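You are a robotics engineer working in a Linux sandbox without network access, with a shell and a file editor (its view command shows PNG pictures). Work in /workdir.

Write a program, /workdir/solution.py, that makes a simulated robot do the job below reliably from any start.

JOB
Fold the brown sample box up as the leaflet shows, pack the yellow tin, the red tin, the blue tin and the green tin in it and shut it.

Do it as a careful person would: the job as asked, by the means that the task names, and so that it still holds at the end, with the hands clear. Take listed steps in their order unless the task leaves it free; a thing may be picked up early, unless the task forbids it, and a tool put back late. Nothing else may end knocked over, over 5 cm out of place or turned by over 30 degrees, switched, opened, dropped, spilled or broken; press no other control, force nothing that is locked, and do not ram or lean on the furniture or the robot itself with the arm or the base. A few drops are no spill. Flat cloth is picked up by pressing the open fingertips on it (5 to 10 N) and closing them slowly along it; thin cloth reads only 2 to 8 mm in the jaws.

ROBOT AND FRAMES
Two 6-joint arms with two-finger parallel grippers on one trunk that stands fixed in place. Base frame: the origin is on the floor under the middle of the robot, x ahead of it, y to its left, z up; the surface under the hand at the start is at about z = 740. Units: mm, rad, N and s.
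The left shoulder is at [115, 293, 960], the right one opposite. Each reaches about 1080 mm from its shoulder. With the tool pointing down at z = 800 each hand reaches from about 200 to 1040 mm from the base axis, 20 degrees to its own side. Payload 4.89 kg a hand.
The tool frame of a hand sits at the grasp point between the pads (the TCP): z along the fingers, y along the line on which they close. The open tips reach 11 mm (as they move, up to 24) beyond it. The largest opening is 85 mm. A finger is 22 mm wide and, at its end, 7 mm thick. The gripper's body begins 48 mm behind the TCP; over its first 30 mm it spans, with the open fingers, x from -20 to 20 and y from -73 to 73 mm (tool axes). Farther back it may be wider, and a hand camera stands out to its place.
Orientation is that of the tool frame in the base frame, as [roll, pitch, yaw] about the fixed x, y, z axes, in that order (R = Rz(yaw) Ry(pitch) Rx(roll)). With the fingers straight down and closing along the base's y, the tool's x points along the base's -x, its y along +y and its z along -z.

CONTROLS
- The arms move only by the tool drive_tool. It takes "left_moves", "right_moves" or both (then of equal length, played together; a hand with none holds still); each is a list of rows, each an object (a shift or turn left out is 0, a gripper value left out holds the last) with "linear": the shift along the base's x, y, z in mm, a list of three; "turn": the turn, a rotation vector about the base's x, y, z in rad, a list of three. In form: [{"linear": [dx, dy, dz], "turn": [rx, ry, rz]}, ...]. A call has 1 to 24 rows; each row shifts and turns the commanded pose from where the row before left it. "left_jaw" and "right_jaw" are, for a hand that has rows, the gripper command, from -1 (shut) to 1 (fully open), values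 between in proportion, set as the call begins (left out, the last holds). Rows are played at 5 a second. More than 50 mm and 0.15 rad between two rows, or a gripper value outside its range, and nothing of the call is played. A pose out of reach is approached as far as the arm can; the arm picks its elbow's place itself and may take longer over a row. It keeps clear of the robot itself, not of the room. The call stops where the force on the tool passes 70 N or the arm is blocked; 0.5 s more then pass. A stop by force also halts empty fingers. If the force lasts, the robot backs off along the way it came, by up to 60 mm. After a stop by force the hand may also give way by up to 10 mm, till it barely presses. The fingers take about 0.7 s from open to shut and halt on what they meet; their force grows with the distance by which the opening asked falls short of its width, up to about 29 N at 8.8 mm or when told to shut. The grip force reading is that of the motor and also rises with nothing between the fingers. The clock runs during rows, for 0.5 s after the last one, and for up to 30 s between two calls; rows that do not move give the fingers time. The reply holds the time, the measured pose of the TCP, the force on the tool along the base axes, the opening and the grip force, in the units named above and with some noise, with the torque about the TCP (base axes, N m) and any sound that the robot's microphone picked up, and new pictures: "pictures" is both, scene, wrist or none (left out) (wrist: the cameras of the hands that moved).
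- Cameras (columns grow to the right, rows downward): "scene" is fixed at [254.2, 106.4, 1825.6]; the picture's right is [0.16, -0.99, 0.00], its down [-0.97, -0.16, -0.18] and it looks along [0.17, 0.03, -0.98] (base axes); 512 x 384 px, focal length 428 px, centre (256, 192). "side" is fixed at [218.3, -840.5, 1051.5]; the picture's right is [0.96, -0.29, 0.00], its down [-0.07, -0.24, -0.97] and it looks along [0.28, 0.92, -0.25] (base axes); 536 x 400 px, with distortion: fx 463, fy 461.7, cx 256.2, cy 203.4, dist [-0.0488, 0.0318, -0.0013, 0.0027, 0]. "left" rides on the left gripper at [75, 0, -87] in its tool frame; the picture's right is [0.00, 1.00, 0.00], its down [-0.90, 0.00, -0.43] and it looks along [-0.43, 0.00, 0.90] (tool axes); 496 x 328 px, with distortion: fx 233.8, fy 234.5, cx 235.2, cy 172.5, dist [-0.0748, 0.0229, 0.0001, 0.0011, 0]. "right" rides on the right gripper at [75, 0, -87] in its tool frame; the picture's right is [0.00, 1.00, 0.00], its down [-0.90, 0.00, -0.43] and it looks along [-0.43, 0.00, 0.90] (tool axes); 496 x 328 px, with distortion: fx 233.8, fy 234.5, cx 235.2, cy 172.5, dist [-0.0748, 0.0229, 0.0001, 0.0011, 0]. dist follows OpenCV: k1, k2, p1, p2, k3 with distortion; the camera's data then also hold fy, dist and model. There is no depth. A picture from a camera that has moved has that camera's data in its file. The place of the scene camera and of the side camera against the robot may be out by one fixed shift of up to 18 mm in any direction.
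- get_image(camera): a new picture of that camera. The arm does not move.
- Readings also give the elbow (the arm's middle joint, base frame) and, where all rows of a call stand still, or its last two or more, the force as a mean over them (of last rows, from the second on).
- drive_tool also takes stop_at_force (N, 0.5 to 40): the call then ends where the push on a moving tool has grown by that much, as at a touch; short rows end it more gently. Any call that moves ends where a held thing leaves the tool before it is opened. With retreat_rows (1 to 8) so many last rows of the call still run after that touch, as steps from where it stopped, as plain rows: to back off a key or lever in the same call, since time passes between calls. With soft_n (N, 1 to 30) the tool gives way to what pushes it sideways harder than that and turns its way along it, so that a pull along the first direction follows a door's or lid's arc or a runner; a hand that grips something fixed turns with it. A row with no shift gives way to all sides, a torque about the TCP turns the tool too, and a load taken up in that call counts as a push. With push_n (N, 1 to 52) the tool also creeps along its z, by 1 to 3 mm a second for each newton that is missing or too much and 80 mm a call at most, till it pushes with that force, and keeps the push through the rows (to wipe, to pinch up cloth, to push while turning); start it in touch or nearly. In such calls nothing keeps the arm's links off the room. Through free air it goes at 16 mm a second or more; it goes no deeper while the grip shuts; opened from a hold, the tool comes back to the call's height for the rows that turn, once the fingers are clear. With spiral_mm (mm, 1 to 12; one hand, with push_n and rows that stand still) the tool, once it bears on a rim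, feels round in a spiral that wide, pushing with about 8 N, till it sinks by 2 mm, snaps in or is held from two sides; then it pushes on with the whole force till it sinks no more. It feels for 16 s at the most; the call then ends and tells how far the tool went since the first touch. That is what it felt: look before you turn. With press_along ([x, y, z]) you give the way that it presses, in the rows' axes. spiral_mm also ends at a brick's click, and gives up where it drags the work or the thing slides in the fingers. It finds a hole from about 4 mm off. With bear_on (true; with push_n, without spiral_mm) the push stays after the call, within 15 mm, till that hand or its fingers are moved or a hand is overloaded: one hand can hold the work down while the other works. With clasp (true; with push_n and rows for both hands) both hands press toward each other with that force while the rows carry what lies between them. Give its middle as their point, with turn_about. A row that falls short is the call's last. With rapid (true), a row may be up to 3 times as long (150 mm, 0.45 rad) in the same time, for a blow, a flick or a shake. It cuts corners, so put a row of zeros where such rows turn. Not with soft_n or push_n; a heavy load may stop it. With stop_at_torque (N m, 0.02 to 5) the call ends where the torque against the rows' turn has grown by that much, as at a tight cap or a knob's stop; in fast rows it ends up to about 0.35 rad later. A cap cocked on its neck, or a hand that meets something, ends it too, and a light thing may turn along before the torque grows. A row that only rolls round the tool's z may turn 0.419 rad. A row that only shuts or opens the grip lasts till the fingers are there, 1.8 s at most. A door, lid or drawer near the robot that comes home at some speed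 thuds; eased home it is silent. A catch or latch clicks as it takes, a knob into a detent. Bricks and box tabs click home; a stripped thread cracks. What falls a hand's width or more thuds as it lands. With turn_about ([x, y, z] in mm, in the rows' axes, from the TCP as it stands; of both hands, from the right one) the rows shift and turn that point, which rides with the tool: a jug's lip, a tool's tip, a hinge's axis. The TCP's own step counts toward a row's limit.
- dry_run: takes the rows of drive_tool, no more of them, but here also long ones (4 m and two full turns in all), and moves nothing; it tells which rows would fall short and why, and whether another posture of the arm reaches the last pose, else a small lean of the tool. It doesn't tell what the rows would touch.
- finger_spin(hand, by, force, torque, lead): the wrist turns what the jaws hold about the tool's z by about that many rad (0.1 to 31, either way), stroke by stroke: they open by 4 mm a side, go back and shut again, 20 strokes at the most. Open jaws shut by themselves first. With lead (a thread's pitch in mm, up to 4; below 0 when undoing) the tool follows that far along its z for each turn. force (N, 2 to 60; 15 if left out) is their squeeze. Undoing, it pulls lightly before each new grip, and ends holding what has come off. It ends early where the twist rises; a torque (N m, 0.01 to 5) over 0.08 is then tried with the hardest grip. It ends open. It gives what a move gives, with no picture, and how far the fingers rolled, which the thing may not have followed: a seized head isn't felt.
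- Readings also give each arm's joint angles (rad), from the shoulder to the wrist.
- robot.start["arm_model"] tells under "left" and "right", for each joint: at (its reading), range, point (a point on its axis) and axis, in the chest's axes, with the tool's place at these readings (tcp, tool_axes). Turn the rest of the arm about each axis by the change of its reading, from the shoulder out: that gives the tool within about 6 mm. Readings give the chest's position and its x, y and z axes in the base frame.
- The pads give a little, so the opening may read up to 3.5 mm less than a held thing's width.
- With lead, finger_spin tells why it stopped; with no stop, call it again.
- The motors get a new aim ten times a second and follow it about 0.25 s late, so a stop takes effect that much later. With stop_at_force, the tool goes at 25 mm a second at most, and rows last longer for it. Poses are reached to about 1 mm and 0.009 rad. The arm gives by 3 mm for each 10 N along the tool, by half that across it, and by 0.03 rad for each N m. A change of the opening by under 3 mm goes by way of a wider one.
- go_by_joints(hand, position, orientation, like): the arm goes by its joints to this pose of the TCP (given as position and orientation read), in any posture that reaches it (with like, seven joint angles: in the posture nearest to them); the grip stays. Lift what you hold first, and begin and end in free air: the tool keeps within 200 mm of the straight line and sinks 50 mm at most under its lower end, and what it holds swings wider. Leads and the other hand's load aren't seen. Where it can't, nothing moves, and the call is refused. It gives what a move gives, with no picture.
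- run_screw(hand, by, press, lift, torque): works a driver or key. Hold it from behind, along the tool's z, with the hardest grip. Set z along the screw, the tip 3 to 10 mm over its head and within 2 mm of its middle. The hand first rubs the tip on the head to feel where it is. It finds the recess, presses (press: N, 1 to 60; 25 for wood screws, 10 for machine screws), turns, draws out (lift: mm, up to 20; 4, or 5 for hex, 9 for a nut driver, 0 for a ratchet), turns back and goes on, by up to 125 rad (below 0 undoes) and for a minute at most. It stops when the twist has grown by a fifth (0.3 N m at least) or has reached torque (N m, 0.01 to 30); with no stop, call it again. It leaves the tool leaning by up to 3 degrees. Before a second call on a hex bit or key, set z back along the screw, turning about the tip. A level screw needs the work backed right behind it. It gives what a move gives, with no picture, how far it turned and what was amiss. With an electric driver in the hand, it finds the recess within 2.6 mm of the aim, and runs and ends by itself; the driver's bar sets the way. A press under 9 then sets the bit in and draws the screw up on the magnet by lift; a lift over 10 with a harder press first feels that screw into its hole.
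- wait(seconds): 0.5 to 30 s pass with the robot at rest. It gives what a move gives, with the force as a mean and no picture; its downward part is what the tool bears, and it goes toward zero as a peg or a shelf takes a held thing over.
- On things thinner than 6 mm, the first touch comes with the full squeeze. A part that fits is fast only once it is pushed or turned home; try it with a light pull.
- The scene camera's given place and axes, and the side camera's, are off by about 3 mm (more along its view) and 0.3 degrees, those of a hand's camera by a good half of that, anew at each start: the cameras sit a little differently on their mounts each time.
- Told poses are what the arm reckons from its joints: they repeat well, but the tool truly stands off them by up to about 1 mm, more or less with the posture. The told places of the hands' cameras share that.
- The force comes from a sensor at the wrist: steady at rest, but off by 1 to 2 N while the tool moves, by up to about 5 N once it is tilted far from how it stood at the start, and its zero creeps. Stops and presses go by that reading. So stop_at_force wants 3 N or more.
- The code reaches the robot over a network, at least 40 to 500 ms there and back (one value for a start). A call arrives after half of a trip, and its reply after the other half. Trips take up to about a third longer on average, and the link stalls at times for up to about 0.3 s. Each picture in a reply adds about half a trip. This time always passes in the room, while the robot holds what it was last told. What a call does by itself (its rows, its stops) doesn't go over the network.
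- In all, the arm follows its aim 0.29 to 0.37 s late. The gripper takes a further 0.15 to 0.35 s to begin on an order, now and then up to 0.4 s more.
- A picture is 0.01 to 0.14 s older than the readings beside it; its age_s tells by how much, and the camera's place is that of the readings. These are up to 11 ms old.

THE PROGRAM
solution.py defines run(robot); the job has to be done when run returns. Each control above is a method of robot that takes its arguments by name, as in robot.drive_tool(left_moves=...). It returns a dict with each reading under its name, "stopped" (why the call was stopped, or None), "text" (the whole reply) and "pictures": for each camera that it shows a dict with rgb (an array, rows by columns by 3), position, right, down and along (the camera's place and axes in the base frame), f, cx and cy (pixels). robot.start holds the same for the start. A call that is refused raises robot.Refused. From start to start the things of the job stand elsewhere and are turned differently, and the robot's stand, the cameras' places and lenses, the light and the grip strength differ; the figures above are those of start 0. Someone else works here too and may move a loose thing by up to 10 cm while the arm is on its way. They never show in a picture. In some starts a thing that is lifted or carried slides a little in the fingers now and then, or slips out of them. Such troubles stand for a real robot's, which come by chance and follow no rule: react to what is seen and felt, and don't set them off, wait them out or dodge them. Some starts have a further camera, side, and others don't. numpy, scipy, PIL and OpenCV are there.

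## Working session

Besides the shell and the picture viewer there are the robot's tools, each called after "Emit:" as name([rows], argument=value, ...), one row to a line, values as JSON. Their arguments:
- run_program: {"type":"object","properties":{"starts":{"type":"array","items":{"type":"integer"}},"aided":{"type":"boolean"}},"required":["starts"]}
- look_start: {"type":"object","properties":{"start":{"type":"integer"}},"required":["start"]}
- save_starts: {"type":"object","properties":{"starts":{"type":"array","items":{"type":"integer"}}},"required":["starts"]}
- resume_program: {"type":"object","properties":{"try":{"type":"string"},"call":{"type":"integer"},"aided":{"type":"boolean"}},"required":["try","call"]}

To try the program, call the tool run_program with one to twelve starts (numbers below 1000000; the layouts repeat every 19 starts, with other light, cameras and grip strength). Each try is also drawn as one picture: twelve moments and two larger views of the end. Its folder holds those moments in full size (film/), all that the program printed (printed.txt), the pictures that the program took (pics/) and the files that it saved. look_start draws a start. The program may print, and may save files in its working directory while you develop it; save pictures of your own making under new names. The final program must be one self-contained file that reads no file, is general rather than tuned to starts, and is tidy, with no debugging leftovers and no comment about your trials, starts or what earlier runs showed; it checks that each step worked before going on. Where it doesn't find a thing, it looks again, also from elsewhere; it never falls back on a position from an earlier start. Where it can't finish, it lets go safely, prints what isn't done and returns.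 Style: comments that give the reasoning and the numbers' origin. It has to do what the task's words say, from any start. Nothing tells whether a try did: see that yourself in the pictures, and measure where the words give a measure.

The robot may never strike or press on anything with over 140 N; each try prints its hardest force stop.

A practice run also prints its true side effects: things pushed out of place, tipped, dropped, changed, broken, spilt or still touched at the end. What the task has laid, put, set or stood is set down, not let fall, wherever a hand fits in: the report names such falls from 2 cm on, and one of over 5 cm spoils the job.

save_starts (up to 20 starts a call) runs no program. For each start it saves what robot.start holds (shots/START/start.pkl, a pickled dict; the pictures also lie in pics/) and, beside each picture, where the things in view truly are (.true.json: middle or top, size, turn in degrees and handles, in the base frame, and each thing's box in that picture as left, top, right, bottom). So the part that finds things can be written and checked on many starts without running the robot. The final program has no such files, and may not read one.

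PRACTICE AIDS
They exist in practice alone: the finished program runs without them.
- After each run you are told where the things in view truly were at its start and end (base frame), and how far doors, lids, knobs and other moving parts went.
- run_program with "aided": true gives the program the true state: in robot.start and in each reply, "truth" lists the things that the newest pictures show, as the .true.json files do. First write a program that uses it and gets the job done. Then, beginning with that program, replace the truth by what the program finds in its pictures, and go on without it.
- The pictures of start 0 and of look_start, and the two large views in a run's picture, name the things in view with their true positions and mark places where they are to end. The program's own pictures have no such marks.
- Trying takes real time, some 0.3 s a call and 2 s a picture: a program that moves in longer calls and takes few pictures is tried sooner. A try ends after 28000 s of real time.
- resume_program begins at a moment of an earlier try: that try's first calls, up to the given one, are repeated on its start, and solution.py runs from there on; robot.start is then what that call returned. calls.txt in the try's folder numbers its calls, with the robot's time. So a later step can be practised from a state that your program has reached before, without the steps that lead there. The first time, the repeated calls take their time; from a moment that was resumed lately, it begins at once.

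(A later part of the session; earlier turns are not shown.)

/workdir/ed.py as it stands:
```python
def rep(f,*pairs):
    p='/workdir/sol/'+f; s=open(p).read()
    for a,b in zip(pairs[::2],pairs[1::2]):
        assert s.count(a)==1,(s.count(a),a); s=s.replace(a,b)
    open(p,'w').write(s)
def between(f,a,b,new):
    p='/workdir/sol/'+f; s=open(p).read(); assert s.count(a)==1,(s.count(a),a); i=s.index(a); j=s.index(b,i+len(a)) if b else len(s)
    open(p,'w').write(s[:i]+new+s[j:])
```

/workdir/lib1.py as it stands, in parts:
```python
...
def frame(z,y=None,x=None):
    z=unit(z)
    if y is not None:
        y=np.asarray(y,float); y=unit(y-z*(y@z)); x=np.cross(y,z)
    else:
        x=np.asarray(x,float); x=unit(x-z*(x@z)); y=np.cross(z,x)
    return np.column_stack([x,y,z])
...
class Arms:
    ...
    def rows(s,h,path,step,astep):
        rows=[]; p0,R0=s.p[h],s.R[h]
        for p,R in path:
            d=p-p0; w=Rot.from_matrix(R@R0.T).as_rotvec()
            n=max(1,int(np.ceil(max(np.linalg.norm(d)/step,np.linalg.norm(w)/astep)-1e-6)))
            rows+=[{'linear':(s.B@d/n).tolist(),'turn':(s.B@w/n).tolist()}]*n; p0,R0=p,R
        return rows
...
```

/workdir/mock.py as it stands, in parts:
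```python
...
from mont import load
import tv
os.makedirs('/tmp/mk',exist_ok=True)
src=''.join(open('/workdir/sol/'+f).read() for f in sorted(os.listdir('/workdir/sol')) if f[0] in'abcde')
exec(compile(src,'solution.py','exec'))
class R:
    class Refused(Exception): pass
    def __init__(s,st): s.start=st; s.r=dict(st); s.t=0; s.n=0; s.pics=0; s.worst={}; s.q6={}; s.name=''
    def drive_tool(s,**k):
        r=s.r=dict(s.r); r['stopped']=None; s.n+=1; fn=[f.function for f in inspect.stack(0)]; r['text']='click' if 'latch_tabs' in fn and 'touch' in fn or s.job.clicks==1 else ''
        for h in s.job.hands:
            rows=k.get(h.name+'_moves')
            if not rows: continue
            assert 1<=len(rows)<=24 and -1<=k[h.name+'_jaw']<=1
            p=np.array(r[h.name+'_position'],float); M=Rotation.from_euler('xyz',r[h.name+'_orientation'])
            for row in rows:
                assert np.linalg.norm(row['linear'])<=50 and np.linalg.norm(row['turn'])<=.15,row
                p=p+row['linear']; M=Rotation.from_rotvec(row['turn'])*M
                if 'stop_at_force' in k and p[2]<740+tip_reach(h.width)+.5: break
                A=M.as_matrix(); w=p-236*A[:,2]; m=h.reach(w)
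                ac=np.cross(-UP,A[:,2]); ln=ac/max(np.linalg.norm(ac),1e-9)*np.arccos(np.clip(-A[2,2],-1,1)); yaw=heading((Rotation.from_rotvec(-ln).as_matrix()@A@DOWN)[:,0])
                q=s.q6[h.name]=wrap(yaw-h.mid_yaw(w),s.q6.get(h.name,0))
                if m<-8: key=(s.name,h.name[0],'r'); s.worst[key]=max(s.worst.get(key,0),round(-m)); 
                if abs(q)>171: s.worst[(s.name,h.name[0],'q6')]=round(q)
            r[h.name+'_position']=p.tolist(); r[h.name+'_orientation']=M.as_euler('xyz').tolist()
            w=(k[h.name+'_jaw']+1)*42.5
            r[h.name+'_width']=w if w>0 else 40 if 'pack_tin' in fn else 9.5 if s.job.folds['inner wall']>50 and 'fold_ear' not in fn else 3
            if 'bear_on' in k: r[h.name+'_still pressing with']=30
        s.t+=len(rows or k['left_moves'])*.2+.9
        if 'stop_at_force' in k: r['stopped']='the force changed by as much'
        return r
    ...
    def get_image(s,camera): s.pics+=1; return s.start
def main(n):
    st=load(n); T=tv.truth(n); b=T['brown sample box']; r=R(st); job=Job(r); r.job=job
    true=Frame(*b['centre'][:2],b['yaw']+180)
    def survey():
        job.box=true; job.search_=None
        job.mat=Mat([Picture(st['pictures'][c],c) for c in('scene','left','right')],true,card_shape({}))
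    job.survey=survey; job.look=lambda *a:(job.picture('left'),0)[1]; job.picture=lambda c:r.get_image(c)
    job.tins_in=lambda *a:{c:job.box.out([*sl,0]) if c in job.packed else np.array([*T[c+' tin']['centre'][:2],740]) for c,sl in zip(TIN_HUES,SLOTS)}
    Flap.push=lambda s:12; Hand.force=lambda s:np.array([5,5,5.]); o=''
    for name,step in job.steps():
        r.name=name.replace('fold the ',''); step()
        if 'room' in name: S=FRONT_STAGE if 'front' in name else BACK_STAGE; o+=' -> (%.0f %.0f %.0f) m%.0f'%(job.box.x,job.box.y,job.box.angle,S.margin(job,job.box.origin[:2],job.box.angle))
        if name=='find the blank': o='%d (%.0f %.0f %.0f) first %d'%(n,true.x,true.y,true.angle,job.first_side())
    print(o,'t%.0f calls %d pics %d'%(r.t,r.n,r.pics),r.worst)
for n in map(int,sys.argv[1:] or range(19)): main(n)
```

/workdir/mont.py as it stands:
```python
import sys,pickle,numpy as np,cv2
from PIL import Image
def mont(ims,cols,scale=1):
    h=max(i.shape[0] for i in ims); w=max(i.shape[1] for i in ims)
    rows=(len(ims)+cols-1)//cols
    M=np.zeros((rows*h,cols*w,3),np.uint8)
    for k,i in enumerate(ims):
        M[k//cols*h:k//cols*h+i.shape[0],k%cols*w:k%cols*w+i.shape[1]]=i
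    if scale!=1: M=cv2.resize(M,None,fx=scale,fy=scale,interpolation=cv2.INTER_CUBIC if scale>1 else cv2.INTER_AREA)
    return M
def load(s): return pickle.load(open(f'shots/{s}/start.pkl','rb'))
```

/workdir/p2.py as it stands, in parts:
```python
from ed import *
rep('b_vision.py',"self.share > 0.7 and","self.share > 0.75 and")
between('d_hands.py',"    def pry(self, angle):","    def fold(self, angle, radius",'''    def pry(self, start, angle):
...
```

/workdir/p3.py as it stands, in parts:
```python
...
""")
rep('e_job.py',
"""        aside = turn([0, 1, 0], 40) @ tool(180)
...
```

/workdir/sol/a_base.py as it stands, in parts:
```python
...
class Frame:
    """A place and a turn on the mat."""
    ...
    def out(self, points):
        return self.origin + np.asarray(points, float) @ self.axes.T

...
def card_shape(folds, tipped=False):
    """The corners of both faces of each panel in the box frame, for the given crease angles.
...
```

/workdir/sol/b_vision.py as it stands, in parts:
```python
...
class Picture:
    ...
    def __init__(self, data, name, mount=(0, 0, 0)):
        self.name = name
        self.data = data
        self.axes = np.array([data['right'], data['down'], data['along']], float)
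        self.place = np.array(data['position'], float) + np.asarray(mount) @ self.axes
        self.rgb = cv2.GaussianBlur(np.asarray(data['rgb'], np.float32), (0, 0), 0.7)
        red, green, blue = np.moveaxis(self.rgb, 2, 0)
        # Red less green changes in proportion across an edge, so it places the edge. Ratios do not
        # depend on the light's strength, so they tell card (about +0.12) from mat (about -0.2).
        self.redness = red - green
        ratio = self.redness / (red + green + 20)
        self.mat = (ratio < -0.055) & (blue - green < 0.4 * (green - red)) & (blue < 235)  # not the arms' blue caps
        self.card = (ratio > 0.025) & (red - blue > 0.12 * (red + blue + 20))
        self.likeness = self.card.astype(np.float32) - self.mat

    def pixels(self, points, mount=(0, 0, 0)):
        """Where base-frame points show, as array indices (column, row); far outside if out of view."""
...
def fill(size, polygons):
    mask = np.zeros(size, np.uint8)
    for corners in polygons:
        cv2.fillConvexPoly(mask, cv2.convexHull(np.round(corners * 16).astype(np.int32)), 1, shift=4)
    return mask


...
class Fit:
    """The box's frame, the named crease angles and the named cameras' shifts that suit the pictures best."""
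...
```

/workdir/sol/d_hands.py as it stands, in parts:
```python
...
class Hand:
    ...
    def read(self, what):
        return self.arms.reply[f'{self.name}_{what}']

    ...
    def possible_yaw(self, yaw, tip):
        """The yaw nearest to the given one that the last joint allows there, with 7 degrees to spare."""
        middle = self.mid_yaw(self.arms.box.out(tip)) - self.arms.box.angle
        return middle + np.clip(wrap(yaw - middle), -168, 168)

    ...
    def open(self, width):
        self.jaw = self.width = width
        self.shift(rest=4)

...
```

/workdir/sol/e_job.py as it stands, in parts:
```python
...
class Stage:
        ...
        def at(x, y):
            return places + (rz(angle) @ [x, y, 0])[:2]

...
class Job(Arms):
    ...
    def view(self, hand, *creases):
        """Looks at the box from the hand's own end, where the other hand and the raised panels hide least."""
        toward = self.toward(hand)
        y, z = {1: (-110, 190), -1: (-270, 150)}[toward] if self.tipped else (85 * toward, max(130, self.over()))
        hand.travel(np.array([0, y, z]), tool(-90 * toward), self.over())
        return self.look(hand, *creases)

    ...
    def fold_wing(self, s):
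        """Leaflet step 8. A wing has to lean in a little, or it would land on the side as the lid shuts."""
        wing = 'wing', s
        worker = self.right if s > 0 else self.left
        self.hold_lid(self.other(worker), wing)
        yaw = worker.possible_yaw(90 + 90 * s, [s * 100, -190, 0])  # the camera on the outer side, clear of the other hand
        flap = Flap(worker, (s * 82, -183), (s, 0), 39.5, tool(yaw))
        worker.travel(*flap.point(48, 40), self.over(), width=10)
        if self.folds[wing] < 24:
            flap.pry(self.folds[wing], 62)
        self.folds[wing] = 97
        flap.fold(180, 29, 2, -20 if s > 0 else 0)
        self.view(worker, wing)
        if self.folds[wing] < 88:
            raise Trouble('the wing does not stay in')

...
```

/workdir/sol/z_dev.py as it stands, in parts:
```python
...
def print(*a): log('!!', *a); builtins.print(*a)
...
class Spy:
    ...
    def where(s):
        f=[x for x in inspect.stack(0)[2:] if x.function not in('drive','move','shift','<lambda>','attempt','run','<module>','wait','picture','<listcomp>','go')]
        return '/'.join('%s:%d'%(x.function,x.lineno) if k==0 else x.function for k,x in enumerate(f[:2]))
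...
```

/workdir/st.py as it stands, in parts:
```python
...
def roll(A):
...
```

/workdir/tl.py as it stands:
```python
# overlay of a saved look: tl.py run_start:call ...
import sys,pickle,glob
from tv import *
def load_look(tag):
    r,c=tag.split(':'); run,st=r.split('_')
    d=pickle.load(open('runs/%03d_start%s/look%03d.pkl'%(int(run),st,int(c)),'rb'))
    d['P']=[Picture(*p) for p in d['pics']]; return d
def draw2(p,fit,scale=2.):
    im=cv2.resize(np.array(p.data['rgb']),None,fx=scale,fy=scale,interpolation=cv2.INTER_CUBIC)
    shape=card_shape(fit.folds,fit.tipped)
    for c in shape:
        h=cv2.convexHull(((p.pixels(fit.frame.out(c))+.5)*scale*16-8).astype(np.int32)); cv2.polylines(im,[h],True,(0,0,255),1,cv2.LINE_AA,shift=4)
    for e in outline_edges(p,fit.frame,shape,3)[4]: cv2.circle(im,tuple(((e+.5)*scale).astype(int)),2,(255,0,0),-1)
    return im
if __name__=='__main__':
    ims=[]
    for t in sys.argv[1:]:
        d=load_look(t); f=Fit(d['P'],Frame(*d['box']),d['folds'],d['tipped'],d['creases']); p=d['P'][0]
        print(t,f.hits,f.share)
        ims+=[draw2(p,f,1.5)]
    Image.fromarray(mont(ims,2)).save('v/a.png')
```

```bash
cd /workdir
for s in 1 15 21 26 29 33 36 38; do ls runs/032_start$s/pics | grep -c side; done | xargs; ./lg 32 15 12 12 | cut -c1-330 | sed -n 1,16p; grep -n "out of reach" runs/032_start21/log.txt | head -2 | cut -c1-420;  ./lg 32 26 3 6 | grep "^ L\|!!" | cut -c1-150
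```

```text
4 4 4 4 4 4 4 4
== 12 fold the near wing in (call 208, t 453)
#209 t455 stand_by:763/hold |l [92.5 241.3 152.7] F[0 0 -1] w30.1 |r [38.8 -255.6 152.6] F[0 1 2] w34.0 
#210 t458 travel:523/hold |r [40.1 -200 70.4] F[0 1 0] w25.2 
#211 t462 travel:523/view |l [-1.8 -109.9 189.5] F[0 -1 -1] w30.1 
 L #212 left (403.9 -63.7 6.5) gap 1.3 n122 0.92 tipped w-=2~3 | T err [0.6 1] -0 tilt 39; fe- 90 FW 90 WT 80 IW 99 be+ 88 BW 39
#213 t464 hold:791/hold_lid |r [39.8 -199.3 20.1] F[-1 1 0] w25.2 
#214 t466 touch:529/press |r [40.3 -200.2 10.7] F[0 1 2] w25.2 touch 
#215 t468 press:536/hold |r [40.3 -200.2 10.1] F[-2 4 30] w25.6 
 L #216 left (403.7 -64.0 6.6) gap 0.6 n119 0.89 tipped w-=3~3 | T err [0.9 1.2] -1 tilt 39; FW 90 WT 80 IW 99 be+ 88 be- 89 BW 39
#217 t472 travel:523/fold_wing |l [-125.6 -173.1 157.2] F[0 -1 -1] w10.1 o[-3 1 32] left hand out of reach, approached as far as the arm can: row 12 (row 12: the arm would meet the other arm; short by 5.0 mm and 0.052 rad)
!! Trying to fold the near wing in: out of reach
#218 t473 let_go:777/_run_code |l [-125.4 -173.1 157.4] F[-1 0 -1] w10.1 o[-3 1 33] 
#219 t474 lift_off:543/let_go |r [40.2 -199.4 24.9] F[0 1 -1] w25.2 
#220 t476 let_go:777/_run_code |r [39.7 -199.7 153.1] F[1 1 0] w25.2 
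#221 t480 stand_by:763/let_go |l [95 240.9 153.1] F[-1 -1 0] w10.1 |r [37.7 -256.6 153.2] F[1 1 2] w25.2 
#222 t481 stand_by:763/hold |l [95.2 240.7 153] F[-1 -1 -1] w10.1 |r [37.7 -256.6 153.2] F[2 1 2] w25.2 
227:#218 t526 travel:523/fold_wing |l [-124.4 -174.2  156.9] F[-1 -1  0] w10.1 o[-4  3 32]  left hand out of reach, approached as far as the arm can: row 12 (row 12: the arm would meet the other arm; short by 6.0 mm and 0.052 rad)
228:!! Trying to fold the near wing in: out of reach
 L #62 left (504.0 -209.6 -10.4) gap 2.1 n122 0.90 S-=3~1 | T err [-2.1 0.2] 0 tilt 0; S+ 83
 L #66 left (504.3 -209.5 -10.4) gap 0.3 n121 0.91 S-=3~1 | T err [-2.3 0.1] 0 tilt 0; S+ 83
 L #83 left (507.7 -211.3 -10.5) gap 4.1 n106 0.86 S-=80~1 | T err [-1.9 0.9] -0 tilt 0; S+ 83 S- 84
!! Trying to fold the second side up: the side does not stand upright
 L #92 left (507.1 -210.7 -10.5) gap 0.9 n105 0.83 S-=80~1 | T err [-2.2 0.3] -0 tilt 0; S+ 83 S- 84
 L #96 left (507.0 -210.6 -10.5) gap 0.1 n108 0.84 S-=80~1 | T err [-2.1 0.2] -0 tilt 0; S+ 83 S- 84
 L #104 left (507.7 -211.1 -10.6) gap 1.2 n104 0.83 S-=83~1 | T err [-1.7 -0.2] -0 tilt 0; S+ 83 S- 86 be- -10
 L #109 left (507.1 -210.8 -10.7) gap 0.9 n123 0.92 fe-=-9~1 | T err [-1.1 -0.4] -0 tilt 0; S+ 83 S- 86 fe- -10 be- -10
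 L #113 left (507.7 -211.0 -10.7) gap 0.6 n123 0.92 fe-=-10~1 | T err [-1.7 -0.4] -0 tilt 0; S+ 83 S- 86 fe- -10 be- -10
 L #123 left (508.3 -211.4 -10.6) gap 1.1 n103 0.85 fe-=86~19 | T err [-1.3 0.1] -0 tilt 0; S+ 83 S- 86 fe- 86 be- -10
 L #132 left (509.4 -212.0 -11.1) gap 2.7 n110 0.88 fe+=86~20 | T err [-1.5 0.7] 0 tilt 0; S+ 84 S- 86 fe+ 86 fe- 86 be- -10
 L #150 left (509.7 -209.6 -11.3) gap 3.0 n64 0.73 BAD FW=45~1 | T err [-1.2 -2.6] 0 tilt 0; S+ 83 S- 86 fe+ 89 FW 44 WT 5 IW 11 be- -10
 L #153 left (509.5 -211.9 -11.4) gap 0.9 n108 0.66 BAD FW=43~0 | T err [-1.4 -0.4] 0 tilt 0; S+ 83 S- 86 fe+ 89 fe- 89 FW 44 be- -10
!! Trying to fold the front wall up: the box is not seen where it was
 L #165 left (508.0 -211.9 -11.3) gap 2.4 n63 0.75 FW=42~1 | T err [-1.1 0.7] 0 tilt 0; S+ 83 S- 86 fe+ 89 fe- 89 FW 44 WT 5 IW 11 be- -10
 L #169 left (508.6 -212.5 -11.2) gap 0.9 n56 0.70 BAD FW=42~1 | T err [-1.8 1.1] 0 tilt 0; S+ 83 S- 86 fe+ 89 FW 44 WT 5 IW 11 be- -10
 L #172 left (508.6 -212.3 -11.3) gap 0.9 n109 0.68 BAD FW=42~0 | T err [-1.8 1] 0 tilt 0; S+ 83 S- 86 fe+ 89 fe- 89 FW 44 be- -10
!! Trying to fold the front wall up: the box is not seen where it was
 L #184 left (508.3 -212.4 -11.3) gap 3.9 n59 0.67 BAD FW=42~1 | T err [-1.6 1.1] 0 tilt 0; S+ 83 S- 86 fe+ 89 fe- 89 FW 43 WT 5 IW 11 be- -10
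 L #187 left (505.4 -213.2 -11.3) gap 2.5 n102 0.69 BAD FW=41~0 | T err [1.2 2.4] 0 tilt 0; S+ 83 S- 86 fe+ 89 fe- 89 FW 43 WT 5 be- -10
!! Trying to fold the front wall up: the box is not seen where it was
 L #198 left (507.8 -212.8 -11.2) gap 2.9 n62 0.74 BAD FW=42~1 | T err [-1.2 1.6] 0 tilt 0; S+ 83 S- 86 fe+ 89 fe- 89 FW 43 WT 5 IW 11 be- -10
 L #201 left (508.1 -210.7 -11.3) gap 4.6 n105 0.70 BAD FW=43~1 | T err [-1 -0.5] 0 tilt 0; S+ 83 S- 86 fe+ 89 fe- 89 FW 43 WT 5 be- -10
!! Trying to fold the front wall up: the box is not seen where it was
!! Not done: fold the front wall up
```

```bash
cd /workdir && ./lg 32 36 16 20 | grep "^ L\|!!\|tins\|==\|reach" | cut -c1-210
```

```text
== 16 pack the yellow tin (call 294, t 736)
 tins #295 scene red [42.4 314.2] err [1.5 0.5 14] blue [-23 341.1] err [1 -0.5 14] green [-94.3 335.5] err [1.5 0.5 14]
 tins #297 left red [42.4 314.2] err [1.5 0.5 14] blue [-23 341.1] err [1 -0.5 14] green [-92.8 335.4] err [0 0.5 14]
 tins #299 left yellow [115.1 319.7] err [-0.5 0.5 14] red [43.8 314] err [0 0.5 14] blue [-21.6 339.5] err [-0.5 1 14] green [-92.8 335.4] err [0 0.5 14]
 tins #301 left yellow [113.8 321.3] err [1 -1 14] red [44 315.5] err [0 -1 14]
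 L #311 left (524.1 -122.3 5.0) gap 0.9 n110 0.94 | T err [1.8 -0.8] 0 tilt 0; S+ 90 S- 89 fe+ 90 fe- 90 FW 90 WT 72 IW 107 Lid -1 w- 98 Fl 60
 tins #312 left yellow [30.8 -26.8] err [1.9 0.3 13]
== 17 pack the red tin (call 312, t 773)
 tins #313 scene yellow [31.7 -26.5] err [1 0 13] red [41.8 315.9] err [1.5 -1 14] blue [-23.7 341.2] err [1 -0.5 14] green [-95 335.3] err [1.5 0.5 14]
 tins #315 left red [41.7 314.4] err [1.5 0.5 14] blue [-23.7 341.2] err [1 -0.5 14]
 L #325 left (524.0 -122.4 4.9) gap 0.3 n109 0.92 | T err [1.9 -0.8] 0 tilt 0; S+ 90 S- 89 fe+ 90 fe- 90 FW 90 WT 72 IW 107 Lid -1 w- 98 Fl 60
 tins #326 left yellow [30.8 -26.7] err [2 0.4 13] red [-33.9 -27.2] err [1.5 0.4 13]
== 18 pack the blue tin (call 326, t 802)
 tins #327 scene yellow [31.9 -26.4] err [1 0 13] red [-32.9 -26.9] err [0.5 0 13] blue [-24.1 341.2] err [1 -0.5 14] green [-95.4 335.2] err [1.5 0.5 14]
 tins #329 left blue [-24.1 341.2] err [1 -0.5 14] green [-93.9 335.1] err [0 0.5 14]
 L #339 left (524.0 -122.3 5.0) gap 0.5 n110 0.94 | T err [1.9 -0.9] -0 tilt 0; S+ 90 S- 89 fe+ 90 fe- 90 FW 90 WT 72 IW 107 Lid -1 w- 98 Fl 60
 tins #340 left yellow [30.8 -26.8] err [2 0.3 13] red [-34 -27.1] err [1.5 0.3 13] blue [30.4 19.9] err [1.5 0.8 13]
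== 19 pack the green tin (call 340, t 831)
 tins #341 scene yellow [31.8 -26.6] err [1 0 13] red [-33 -26.9] err [0.5 0 13] blue [31.4 20.1] err [0.5 0.5 13] green [-94.5 335.4] err [1.5 0.5 14]
 tins #343 left green [-94.5 335.4] err [1.5 0.5 14]
 L #353 left (523.7 -122.2 4.9) gap 0.7 n108 0.94 | T err [2.2 -1] 0 tilt 0; S+ 90 S- 89 fe+ 90 fe- 90 FW 90 WT 72 IW 107 Lid -1 w- 98 Fl 60
 tins #354 left yellow [30.8 -26.7] err [2.3 0.2 13] red [-33.8 -25.7] err [1.8 -1.3 13] blue [30.3 20] err [1.8 0.7 13] green [-33 19.4] err [1.8 0.7 13]
== 20 shut the lid (call 354, t 860)
 L #357 left (524.1 -122.2 5.2) gap 1.0 n99 1.00 BW=99~20 | T err [1.8 -1] -0 tilt 0; S+ 90 S- 89 fe+ 90 fe- 90 FW 90 WT 72 IW 107 Lid -1 w- 98 Fl 60
 L #376 right (524.3 -116.3 4.7) gap 6.9 n123 0.94 BW=40~20 Lid=85~20 | T err [1.6 -0.8] 0 tilt 0; S+ 90 fe+ 90 FW 90 WT 72 IW 106 be+ 90 Lid 91 w+ 98 Fl 88
!! Trying to shut the lid: the lid is not shut
 L #382 left (523.7 -116.5 4.8) gap 0.8 n183 0.97 BW=88~0 | T err [2.2 -0.7] 0 tilt 0; S- 89 fe+ 90 fe- 90 FW 90 WT 72 IW 106 Lid 91 w+ 98 w- 98 Fl 88
 L #401 right (524.6 -114.4 4.9) gap 2.4 n121 0.94 BW=35~20 Lid=90~20 | T err [1.4 -0.7] 0 tilt 0; S+ 90 fe+ 90 FW 90 WT 74 IW 106 be+ 89 Lid 92 w+ 98 Fl 86
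!! Trying to shut the lid: the lid is not shut
 L #407 left (524.0 -114.0 4.8) gap 0.9 n162 0.97 BW=87~0 | T err [1.9 -1.2] 0 tilt 0; S- 89 fe+ 90 fe- 90 FW 90 WT 74 IW 106 Lid 92 w+ 98 w- 98 Fl 86
 L #426 right (524.7 -111.6 4.6) gap 3.0 n121 0.94 BW=35~20 Lid=90~20 | T err [1.2 -0.5] 0 tilt 0; S+ 89 fe+ 90 FW 90 WT 74 IW 106 be+ 89 Lid 92 w+ 98 Fl 86
!! Trying to shut the lid: the lid is not shut
 L #432 left (524.2 -111.5 4.6) gap 0.8 n164 0.97 BW=87~0 | T err [1.8 -0.6] 0 tilt 0; S- 89 fe+ 90 fe- 90 FW 90 WT 74 IW 106 Lid 92 w+ 98 w- 98 Fl 86
 L #451 right (524.0 -109.6 4.5) gap 2.2 n121 0.94 BW=35~20 Lid=90~20 | T err [1.9 -0.6] 0 tilt 0; S+ 89 fe+ 90 FW 90 WT 74 IW 106 be+ 89 Lid 92 w+ 98 Fl 86
!! Trying to shut the lid: the lid is not shut
#453 t1098 let_go:777/_run_code |r [148 52.2 155.2] F[2 -2 -1] w85.1 right hand out of reach, approached as far as the arm can: row 2 (row 2: joint 3 at its end (1 is at the shoulder); short by 9.0 mm and 0.0 r
!! Letting go: out of reach
!! Not done: shut the lid
```

```bash
cd /workdir && python - <<'E'
from tl import *
ims=[]
for t,upd in (('32_26:150',{}),('32_26:83',{}),('32_36:357',{}),('32_36:376',{})):
    d=load_look(t); f=Fit(d['P'],Frame(*d['box']),d['folds'],d['tipped'],d['creases']); print(t,f.hits,f.share,f.doubt); ims.append(draw2(d['P'][0],f,1.5))
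Image.fromarray(mont(ims,2)).save('v/a.png')
E
./lg 32 26 0 1 | grep "mounts\|^ L" | cut -c1-200
```

```text
32_26:150 64 0.7314285714285714 {'front wall': np.float64(0.6658584677107249)}
32_26:83 106 0.8635437881873728 {('side', -1): np.float64(0.5993984107369703)}
32_36:357 111 0.9715536105032823 {'back wall': np.float64(1.1384634895995474)}
32_36:376 124 0.9001814882032668 {'back wall': np.float64(1.1586980731683414), 'lid': np.float64(19.99307709201122)}
 L #18 left (418.7 -214.6 -27.7) gap 19.1 n84 0.76 | T 
 L #18 left (418.5 -204.6 -27.6) gap 8.8 n59 0.53 BAD | T 
 L #18 right (417.7 -210.4 -27.9) gap 15.5 n106 0.86 | T 
 L #18 right (419.5 -207.8 -27.7) gap 12.3 n101 0.79 | T 
 L #19 scene (419.0 -196.1 -27.5) gap 14.2 n75 0.91 | T err [3.7 -11.5] -0 tilt 0;
mounts {'left': array([0.2, -0.9, 5.9]), 'right': array([-0.7, 0.8, 1.9]), 'scene': array([12.3, -5.8, 1.4])} widest [509.7 -212.5]
 L #23 right (417.7 -209.8 -27.5) gap 0.7 n108 0.83 S+=-0~1 | T err [-1.4 1.3] -0 tilt 0;
 L #27 right (418.1 -209.9 -27.6) gap 0.7 n94 0.80 S+=-0~1 | T err [-1.8 1.2] -0 tilt 0;
 L #43 right (418.1 -209.0 -27.5) gap 1.2 n78 0.74 BAD S+=84~0 | T err [-1.4 0.4] -0 tilt 0; S+ 83
 L #46 right (417.7 -209.6 -27.6) gap 0.7 n146 0.79 S+=84~0 | T err [-1.4 1] -0 tilt 0; S+ 83
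```

View /workdir/v/a.png

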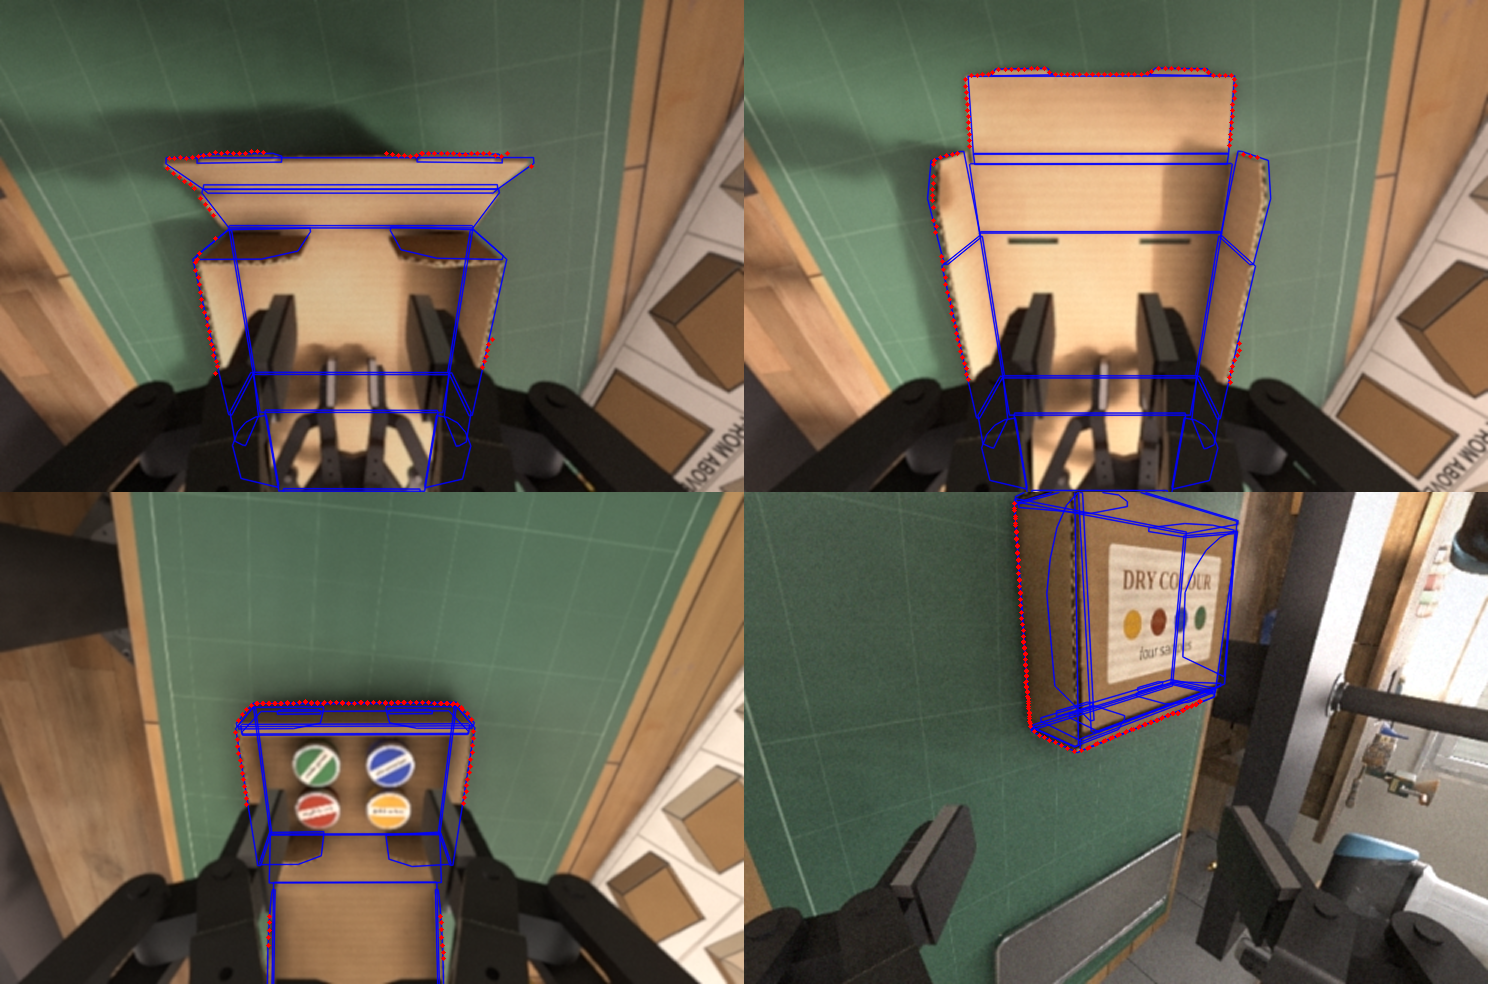

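```bash
cd /workdir
python - <<'E'
from mont import load
import numpy as np
np.set_printoptions(precision=2,suppress=True,linewidth=200)
st=load(0); m=st['arm_model']
for h in('left','right'):
    print(h,{k:np.array(v).shape for k,v in m[h].items()})
    for k,v in m[h].items(): print(k,np.round(np.array(v),2).tolist())
print([k for k in st])
E
head -c 700 runs/032_start15/calls.txt; sed -n '217p' runs/032_start15/calls.txt | cut -c1-300
```

```text
left {'at': (7,), 'range': (7, 2), 'point': (7, 3), 'axis': (7, 3), 'slides': (7,), 'tcp': (3,), 'tool_axes': (3, 3)}
at [-0.41, 0.05, 0.0, 1.77, 1.82, 1.57, -0.41]
range [[-2.97, 2.97], [-1.66, 1.95], [0.0, 0.0], [0.03, 2.86], [-1.15, 4.76], [-2.97, 2.97], [-3.05, 3.05]]
point [[60.0, 420.0, 0.0], [115.1, 293.5, 0.0], [115.1, 293.5, 0.0], [80.9, 421.5, 424.5], [429.3, 573.3, 328.4], [480.0, 456.9, 328.4], [572.1, 497.0, 228.8]]
axis [[0.0, 0.0, -1.0], [-0.4, 0.92, 0.0], [0.0, 0.0, 0.0], [-0.4, 0.92, 0.0], [0.4, -0.92, 0.0], [0.92, 0.4, 0.0], [-0.0, -0.0, 1.0]]
1 3.5 s drive_tool
2 3.6 s get_image
3 3.7 s get_image
4 3.8 s get_image
5 7.9 s drive_tool
6 8.0 s get_image
7 13.5 s drive_tool
8 14.6 s drive_tool
9 14.7 s get_image
10 20.5 s drive_tool
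11 21.4 s drive_tool
12 25.1 s drive_tool
13 25.1 s get_image
14 30.7 s drive_tool
15 31.8 s drive_tool
16 31.8 s get_image
17 37.4 s drive_tool
18 38.3 s drive_tool
19 39.0 s get_image
20 41.2 s drive_tool
21 44.5 s drive_tool
22 46.9 s drive_tool
23 46.9 s get_image
24 48.6 s drive_tool
25 51.2 s drive_tool
26 53.6 s drive_tool
27 53.7 s get_image
28 58.4 s drive_tool
29 60.3 s drive_tool
30 62.8 s drive_tool
31 63.6 s drive_tool
32 65.8 s drive_tool
33 67.0 s drive_tool
34 69.2 s drive_tool
35 71.1 s d217 471.9 s drive_toolTraceback (most recent call last):
    return bound(*args, **kwds)
numpy._core._exceptions._UFuncOutputCastingError: Cannot cast ufunc 'multiply' output from dtype('float64') to dtype('bool') with casting rule 'same_kind'

During handling of the above exception, another exception occurred:

Traceback (most recent call last):
  File "<stdin>", line 7, in <module>
numpy._core._exceptions._UFuncOutputCastingError: Cannot cast ufunc 'multiply' output from dtype('float64') to dtype('bool') with casting rule 'same_kind'
```

```bash
cd /workdir && cat > kin.py <<'E'
import numpy as np
from scipy.spatial.transform import Rotation as Ro
J=[0,1,3,4,5,6]
class Kin:
    def __init__(s,st,name):
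        m=st['arm_model'][name]; s.at=np.array(m['at'])[J]; s.P=np.array(m['point'],float)[J]+[0,0,960]; s.A=np.array(m['axis'],float)[J]; s.A/=np.linalg.norm(s.A,axis=1)[:,None]
        s.tcp=np.array(m['tcp'],float)+[0,0,960]; s.R0=Ro.from_euler('xyz',st[name+'_orientation']).as_matrix(); s.q=s.at.copy(); s.rng=np.array(m['range'])[J]
    def fk(s,q):
        R=np.eye(3); t=np.zeros(3); P=[];A=[]
        for p,a,d in zip(s.P,s.A,q-s.at):
            P.append(R@p+t); A.append(R@a); r=Ro.from_rotvec(a*d).as_matrix(); t=t+R@(p-r@p); R=R@r
        return np.array(P),np.array(A),R@s.tcp+t,R@s.R0
    def ik(s,p,M):
        for _ in range(12):
            P,A,c,R=s.fk(s.q); e=np.r_[p-c,200*Ro.from_matrix(M@R.T).as_rotvec()]
            if np.linalg.norm(e)<.5: break
            Jm=np.r_[np.cross(A,c-P).T,200*A.T]; s.q=s.q+np.linalg.solve(Jm.T@Jm+20*np.eye(6),Jm.T@e)
        s.err=np.linalg.norm(e); s.P_,s.A_,s.c,s.R=P,A,c,R
    def caps(s):
        P,A,c,R=s.P_,s.A_,s.c,s.R; z=R[:,2]; x=R[:,0]; y=R[:,1]; n=(P[1]-P[0]); n/=np.linalg.norm(n)
        el=P[2]+n*138
        return {'sh':(P[0],P[1]+n*40,60),'up':(P[1],el,56),'el':(el,P[2],56),'fore':(P[2],P[3],42),'w1':(P[3]-n*10,P[4],42),'w2':(P[4],P[5],42),'w3':(P[5]-z*10,c-z*110,40),
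                'jaw':(c-z*66-y*45,c-z*66+y*45,20),'fing':(c-z*60,c+z*12,14),'cam':(c-z*100+x*40,c-z*100+x*80,20)}
def segd(a,b,c,d):
    t=np.linspace(0,1,13)[:,None]; p=a+(b-a)*t; u=d-c; k=np.clip((p-c)@u/(u@u),0,1)[:,None]; return np.linalg.norm(p-c-k*u,axis=1).min()
def clearance(L,R):
    a,b=L.caps(),R.caps(); return min((segd(*u[:2],*v[:2])-u[2]-v[2],k,l) for k,u in a.items() for l,v in b.items() if k not in('sh','up') and l!='sh' or k=='up' and l in('w3','w2','w1','fore'))
E
python - <<'E'
import re
s=open('/workdir/mock.py').read()
if 'Kin' not in s:
    s=s.replace("import tv\n","import tv\nfrom kin import Kin,clearance\n")
    s=s.replace("s.name=''\n","s.name=''; s.K={n:Kin(st,n) for n in('left','right')}; s.near={}; [k.ik(np.array(st[n+'_position']),k.R0) for n,k in s.K.items()]\n",1)
    s=s.replace("                if m<-8:","""                K=s.K[h.name]; K.ik(p,A); s.cnt=getattr(s,'cnt',0)+1
                if K.err>3 or (K.q<K.rng[:,0]).any() or (K.q>K.rng[:,1]).any(): s.worst[(s.name,h.name[0],'ik')]=(round(K.err),[int(i) for i in np.where((K.q<K.rng[:,0])|(K.q>K.rng[:,1]))[0]])
                if ('left_moves' in k)!=('right_moves' in k) and (s.cnt%2 or row is rows[-1]):
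                    c=clearance(s.K['left'],s.K['right'])
                    if c[0]<s.near.get(s.name,(NEAR,))[0]: s.near[s.name]=(round(c[0]),c[1],c[2],fn[3] if fn[2] in('move','travel','shift') else fn[2])
                if m<-28:""")
    s=s.replace("r.pics),r.worst)","r.pics),r.worst,r.near)").replace("def main(n):","NEAR=float(os.environ.get('NEAR',25))\ndef main(n):")
    open('/workdir/mock.py','w').write(s)
E
time NEAR=45 python mock.py 0 2 15 10 17
```

```text
0 (468 -100 -7) first 1 -> (468 -100 -7) m25 -> (460 -90 5) m25 t708 calls 270 pics 49 {} {'far front ear in': (37, 'cam', 'w3', 'fold_ear'), 'roll the inner wall over': (26, 'w2', 'jaw', 'latch_tabs'), 'far back ear in': (4, 'w3', 'cam', 'fold_ear'), 'near back ear in': (36, 'cam', 'w3', 'fold_ear'), 'near wing in': (27, 'cam', 'up', 'fold_wing'), 'far wing in': (5, 'cam', 'w2', 'fold'), 'flap in': (19, 'cam', 'w3', 'fold')}
2 (352 -148 146) first -1 -> (400 -150 5) m25 -> (390 -50 5) m25 t732 calls 277 pics 51 {} {'far front ear in': (37, 'cam', 'w3', 'fold_ear'), 'roll the inner wall over': (26, 'w2', 'jaw', 'latch_tabs'), 'far back ear in': (3, 'w3', 'cam', 'fold_ear'), 'near back ear in': (37, 'cam', 'w3', 'fold_ear'), 'near wing in': (1, 'cam', 'up', 'fold_wing'), 'far wing in': (6, 'cam', 'w2', 'fold'), 'flap in': (19, 'cam', 'w3', 'fold')}
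15 (391 -80 29) first 1 -> (405 -80 0) m25 -> (405 -40 5) m25 t720 calls 276 pics 51 {} {'far front ear in': (37, 'cam', 'w3', 'fold_ear'), 'roll the inner wall over': (26, 'w2', 'jaw', 'latch_tabs'), 'far back ear in': (3, 'w3', 'cam', 'fold_ear'), 'near back ear in': (36, 'cam', 'w3', 'fold_ear'), 'near wing in': (11, 'cam', 'up', 'fold_wing'), 'far wing in': (6, 'cam', 'w2', 'fold'), 'flap in': (19, 'cam', 'w3', 'fold')}
10 (425 -120 32) first 1 -> (445 -120 -5) m25 -> (445 -80 5) m25 t727 calls 278 pics 51 {} {'far front ear in': (37, 'cam', 'w3', 'fold_ear'), 'roll the inner wall over': (26, 'w2', 'jaw', 'latch_tabs'), 'far back ear in': (4, 'w3', 'cam', 'fold_ear'), 'near back ear in': (36, 'cam', 'w3', 'fold_ear'), 'near wing in': (19, 'cam', 'up', 'fold_wing'), 'far wing in': (5, 'cam', 'w2', 'fold'), 'flap in': (19, 'cam', 'w3', 'fold')}
17 (489 -264 -16) first 1 -> (555 -205 10) m25 -> (530 -120 5) m25 t731 calls 278 pics 51 {('shut the lid', 'r', 'ik'): (0, [2])} {'far front ear in': (37, 'cam', 'w3', 'fold_ear'), 'roll the inner wall over': (26, 'w2', 'jaw', 'latch_tabs'), 'far back ear in': (4, 'w3', 'cam', 'fold_ear'), 'near back ear in': (37, 'cam', 'w3', 'fold_ear'), 'near wing in': (32, 'jaw', 'jaw', 'fold'), 'far wing in': (5, 'cam', 'w2', 'fold'), 'flap in': (19, 'cam', 'w3', 'fold')}
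real	0m22.855s
user	0m22.878s
sys	0m0.156s
```

```bash
cd /workdir && python - <<'E'
from ed import *
rep('e_job.py',"yaw = worker.possible_yaw(90 + 90 * s, [s * 100, -190, 0])  # the camera on the outer side, clear of the other hand",
"yaw = worker.possible_yaw(180, [s * 100, -190, 0])  # the camera on the far side, clear of the other arm")
E
NEAR=35 python mock.py 2 15 | sed 's/.*near wing in/near wing/' | cut -c1-80
cat > tc.py <<'E'
from tl import *
def stats(p,frame,shape):
    cov=fill(p.mat.shape,[p.pixels(frame.out(c)) for c in shape]); ring=cv2.dilate(cov,np.ones((17,17)))-cv2.dilate(cov,np.ones((7,7))); inn=cv2.erode(cov,np.ones((7,7)))
    r,g,b=np.moveaxis(p.rgb,2,0); ratio=(r-g)/(r+g+20); top=np.zeros_like(cov); top[:185]=1
    m=ratio[(ring*top>0)&(ratio<0.04)]; c=ratio[inn*top>0]
    fin=np.s_[300:325,130:350]; dark=(g[fin]<70)
    return 'card %s mat %s fing %.3f (g %.0f)'%(np.percentile(c,[3,50,97]).round(3),np.percentile(m,[10,50,75,90]).round(3),np.median(ratio[fin][dark]),np.median(g[fin][dark]))
for f in sorted(glob.glob('runs/03[12]_start*')):
    run,st=int(f[5:8]),f.split('start')[1]; seen=set()
    if run==31 and st in('1','15'): continue
    for l in sorted(glob.glob(f+'/look*.pkl'))[2:]:
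        d=load_look('%d_%s:%d'%(run,st,int(l[-7:-4]))); p=d['P'][0]
        if p.name in seen or p.name=='scene': continue
        seen.add(p.name); print(st,p.name[0],stats(p,Frame(*d['box']),card_shape(d['folds'],d['tipped'])))
        if len(seen)==2: break
E
python tc.py
```

```text
near wing': (32, 'jaw', 'jaw', 'fold'), 'far wing in': (6, 'cam', 'w2', 'fold'),
near wing': (32, 'jaw', 'jaw', 'fold'), 'far wing in': (6, 'cam', 'w2', 'fold'),
0 l card [0.09  0.101 0.109] mat [-0.148 -0.137 -0.128 -0.12 ] fing 0.034 (g 31)
0 r card [0.087 0.096 0.111] mat [-0.146 -0.129 -0.113 -0.108] fing 0.041 (g 48)
17 r card [0.072 0.077 0.086] mat [-0.17  -0.166 -0.152  0.001] fing -0.012 (g 48)
2 r card [0.068 0.074 0.08 ] mat [-0.163 -0.126 -0.104 -0.094] fing 0.002 (g 53)
7 r card [0.055 0.075 0.082] mat [-0.14  -0.     0.013  0.029] fing 0.097 (g 67)
1 l card [0.06  0.065 0.069] mat [-0.159 -0.143 -0.124 -0.113] fing -0.002 (g 44)
1 r card [0.072 0.077 0.09 ] mat [-0.159 -0.147 -0.128 -0.112] fing 0.007 (g 40)
15 r card [0.09  0.102 0.113] mat [-0.142 -0.124 -0.114 -0.099] fing 0.021 (g 53)
15 l card [0.069 0.081 0.093] mat [-0.147 -0.134 -0.128 -0.119] fing 0.011 (g 24)
21 r card [0.11  0.118 0.127] mat [-0.111 -0.079 -0.069 -0.062] fing 0.035 (g 62)
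21 l card [0.086 0.101 0.116] mat [-0.15  -0.1   -0.092 -0.089] fing 0.030 (g 45)
26 r card [0.101 0.121 0.135] mat [-0.074 -0.063 -0.061 -0.058] fing 0.059 (g 49)
26 l card [0.068 0.106 0.149] mat [-0.108 -0.085 -0.066 -0.041] fing 0.072 (g 26)
29 r card [0.072 0.077 0.08 ] mat [-0.162 -0.156 -0.151 -0.142] fing 0.012 (g 62)
29 l card [0.071 0.077 0.09 ] mat [-0.152 -0.141 -0.132 -0.111] fing 0.004 (g 32)
33 r card [0.117 0.126 0.132] mat [-0.134 -0.111 -0.102 -0.07 ] fing 0.011 (g 39)
33 l card [0.085 0.098 0.122] mat [-0.136 -0.113 -0.106 -0.1  ] fing 0.021 (g 22)
36 r card [0.107 0.114 0.12 ] mat [-0.104 -0.079 -0.073 -0.067] fing 0.021 (g 62)
36 l card [0.115 0.13  0.148] mat [-0.108 -0.085 -0.078 -0.063] fing 0.038 (g 29)
38 l card [0.092 0.101 0.113] mat [-0.125 -0.113 -0.102 -0.081] fing 0.071 (g 42)
38 r card [0.092 0.102 0.114] mat [-0.146 -0.11  -0.097 -0.085] fing 0.033 (g 37)
```

```bash
cd /workdir && python - <<'E'
from ed import *
rep('b_vision.py',
"""        # depend on the light's strength, so they tell card (about +0.12) from mat (about -0.2).
""","""        # depend on the light's strength, so they tell card (about +0.1) from mat (about -0.13).
        # A warm light raises them all; grey things then stay at least 0.12 above the mat.
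""",
"""        self.mat = (ratio < -0.055) & (blue - green < 0.4 * (green - red)) & (blue < 235)  # not the arms' blue caps
""","""        limit = max(-0.055, np.median(np.append(ratio[ratio < -0.03], -0.13)) + 0.065)
        self.mat = (ratio < limit) & (blue - green < 0.4 * (green - red)) & (blue < 235)  # not the arms' blue caps
""")
E
cat > tl5.py <<'E'
from tl import *
rows=[]
for f in sorted(glob.glob('runs/032_start*/look*.pkl')):
    st=f.split('start')[1].split('/')[0]; c=int(f[-7:-4]); d=load_look('32_%s:%d'%(st,c))
    if c<20 or len(d['P'])>1 or st in('1','33','38') and c>127 or st=='29' and c>165 or st=='36' and c>354: continue
    fit=Fit(d['P'],Frame(*d['box']),d['folds'],d['tipped'],d['creases']); rows.append((round(float(fit.share),2),fit.hits,st,c,bool(fit.good)))
print(len(rows),sorted(rows)[:14]); print(sorted(rows,key=lambda r:r[1])[:6])
ims=[]
for t in('32_26:150','32_26:43','32_21:23','32_36:27'):
    try: p=load_look(t)['P'][0]
    except Exception as e: print(e); continue
    ims+=[p.data['rgb'],np.dstack([p.card*255,p.mat*255,0*p.mat]).astype(np.uint8)]
Image.fromarray(mont(ims,4)).save('v/a.png')
E
python tl5.py
```

```text
175 [(0.77, 86, '26', 43, True), (0.81, 107, '21', 217, True), (0.82, 109, '21', 245, True), (0.82, 110, '21', 213, True), (0.82, 112, '21', 241, True), (0.83, 103, '26', 27, True), (0.84, 111, '21', 258, True), (0.84, 111, '26', 23, True), (0.84, 113, '21', 227, True), (0.84, 113, '21', 231, True), (0.84, 116, '26', 51, True), (0.85, 114, '21', 254, True), (0.85, 117, '36', 221, True), (0.85, 140, '26', 132, True)]
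[(0.97, 81, '36', 282, True), (0.77, 86, '26', 43, True), (0.99, 89, '36', 248, True), (1.0, 90, '36', 244, True), (0.98, 94, '36', 266, True), (1.0, 95, '15', 208, True)]
```

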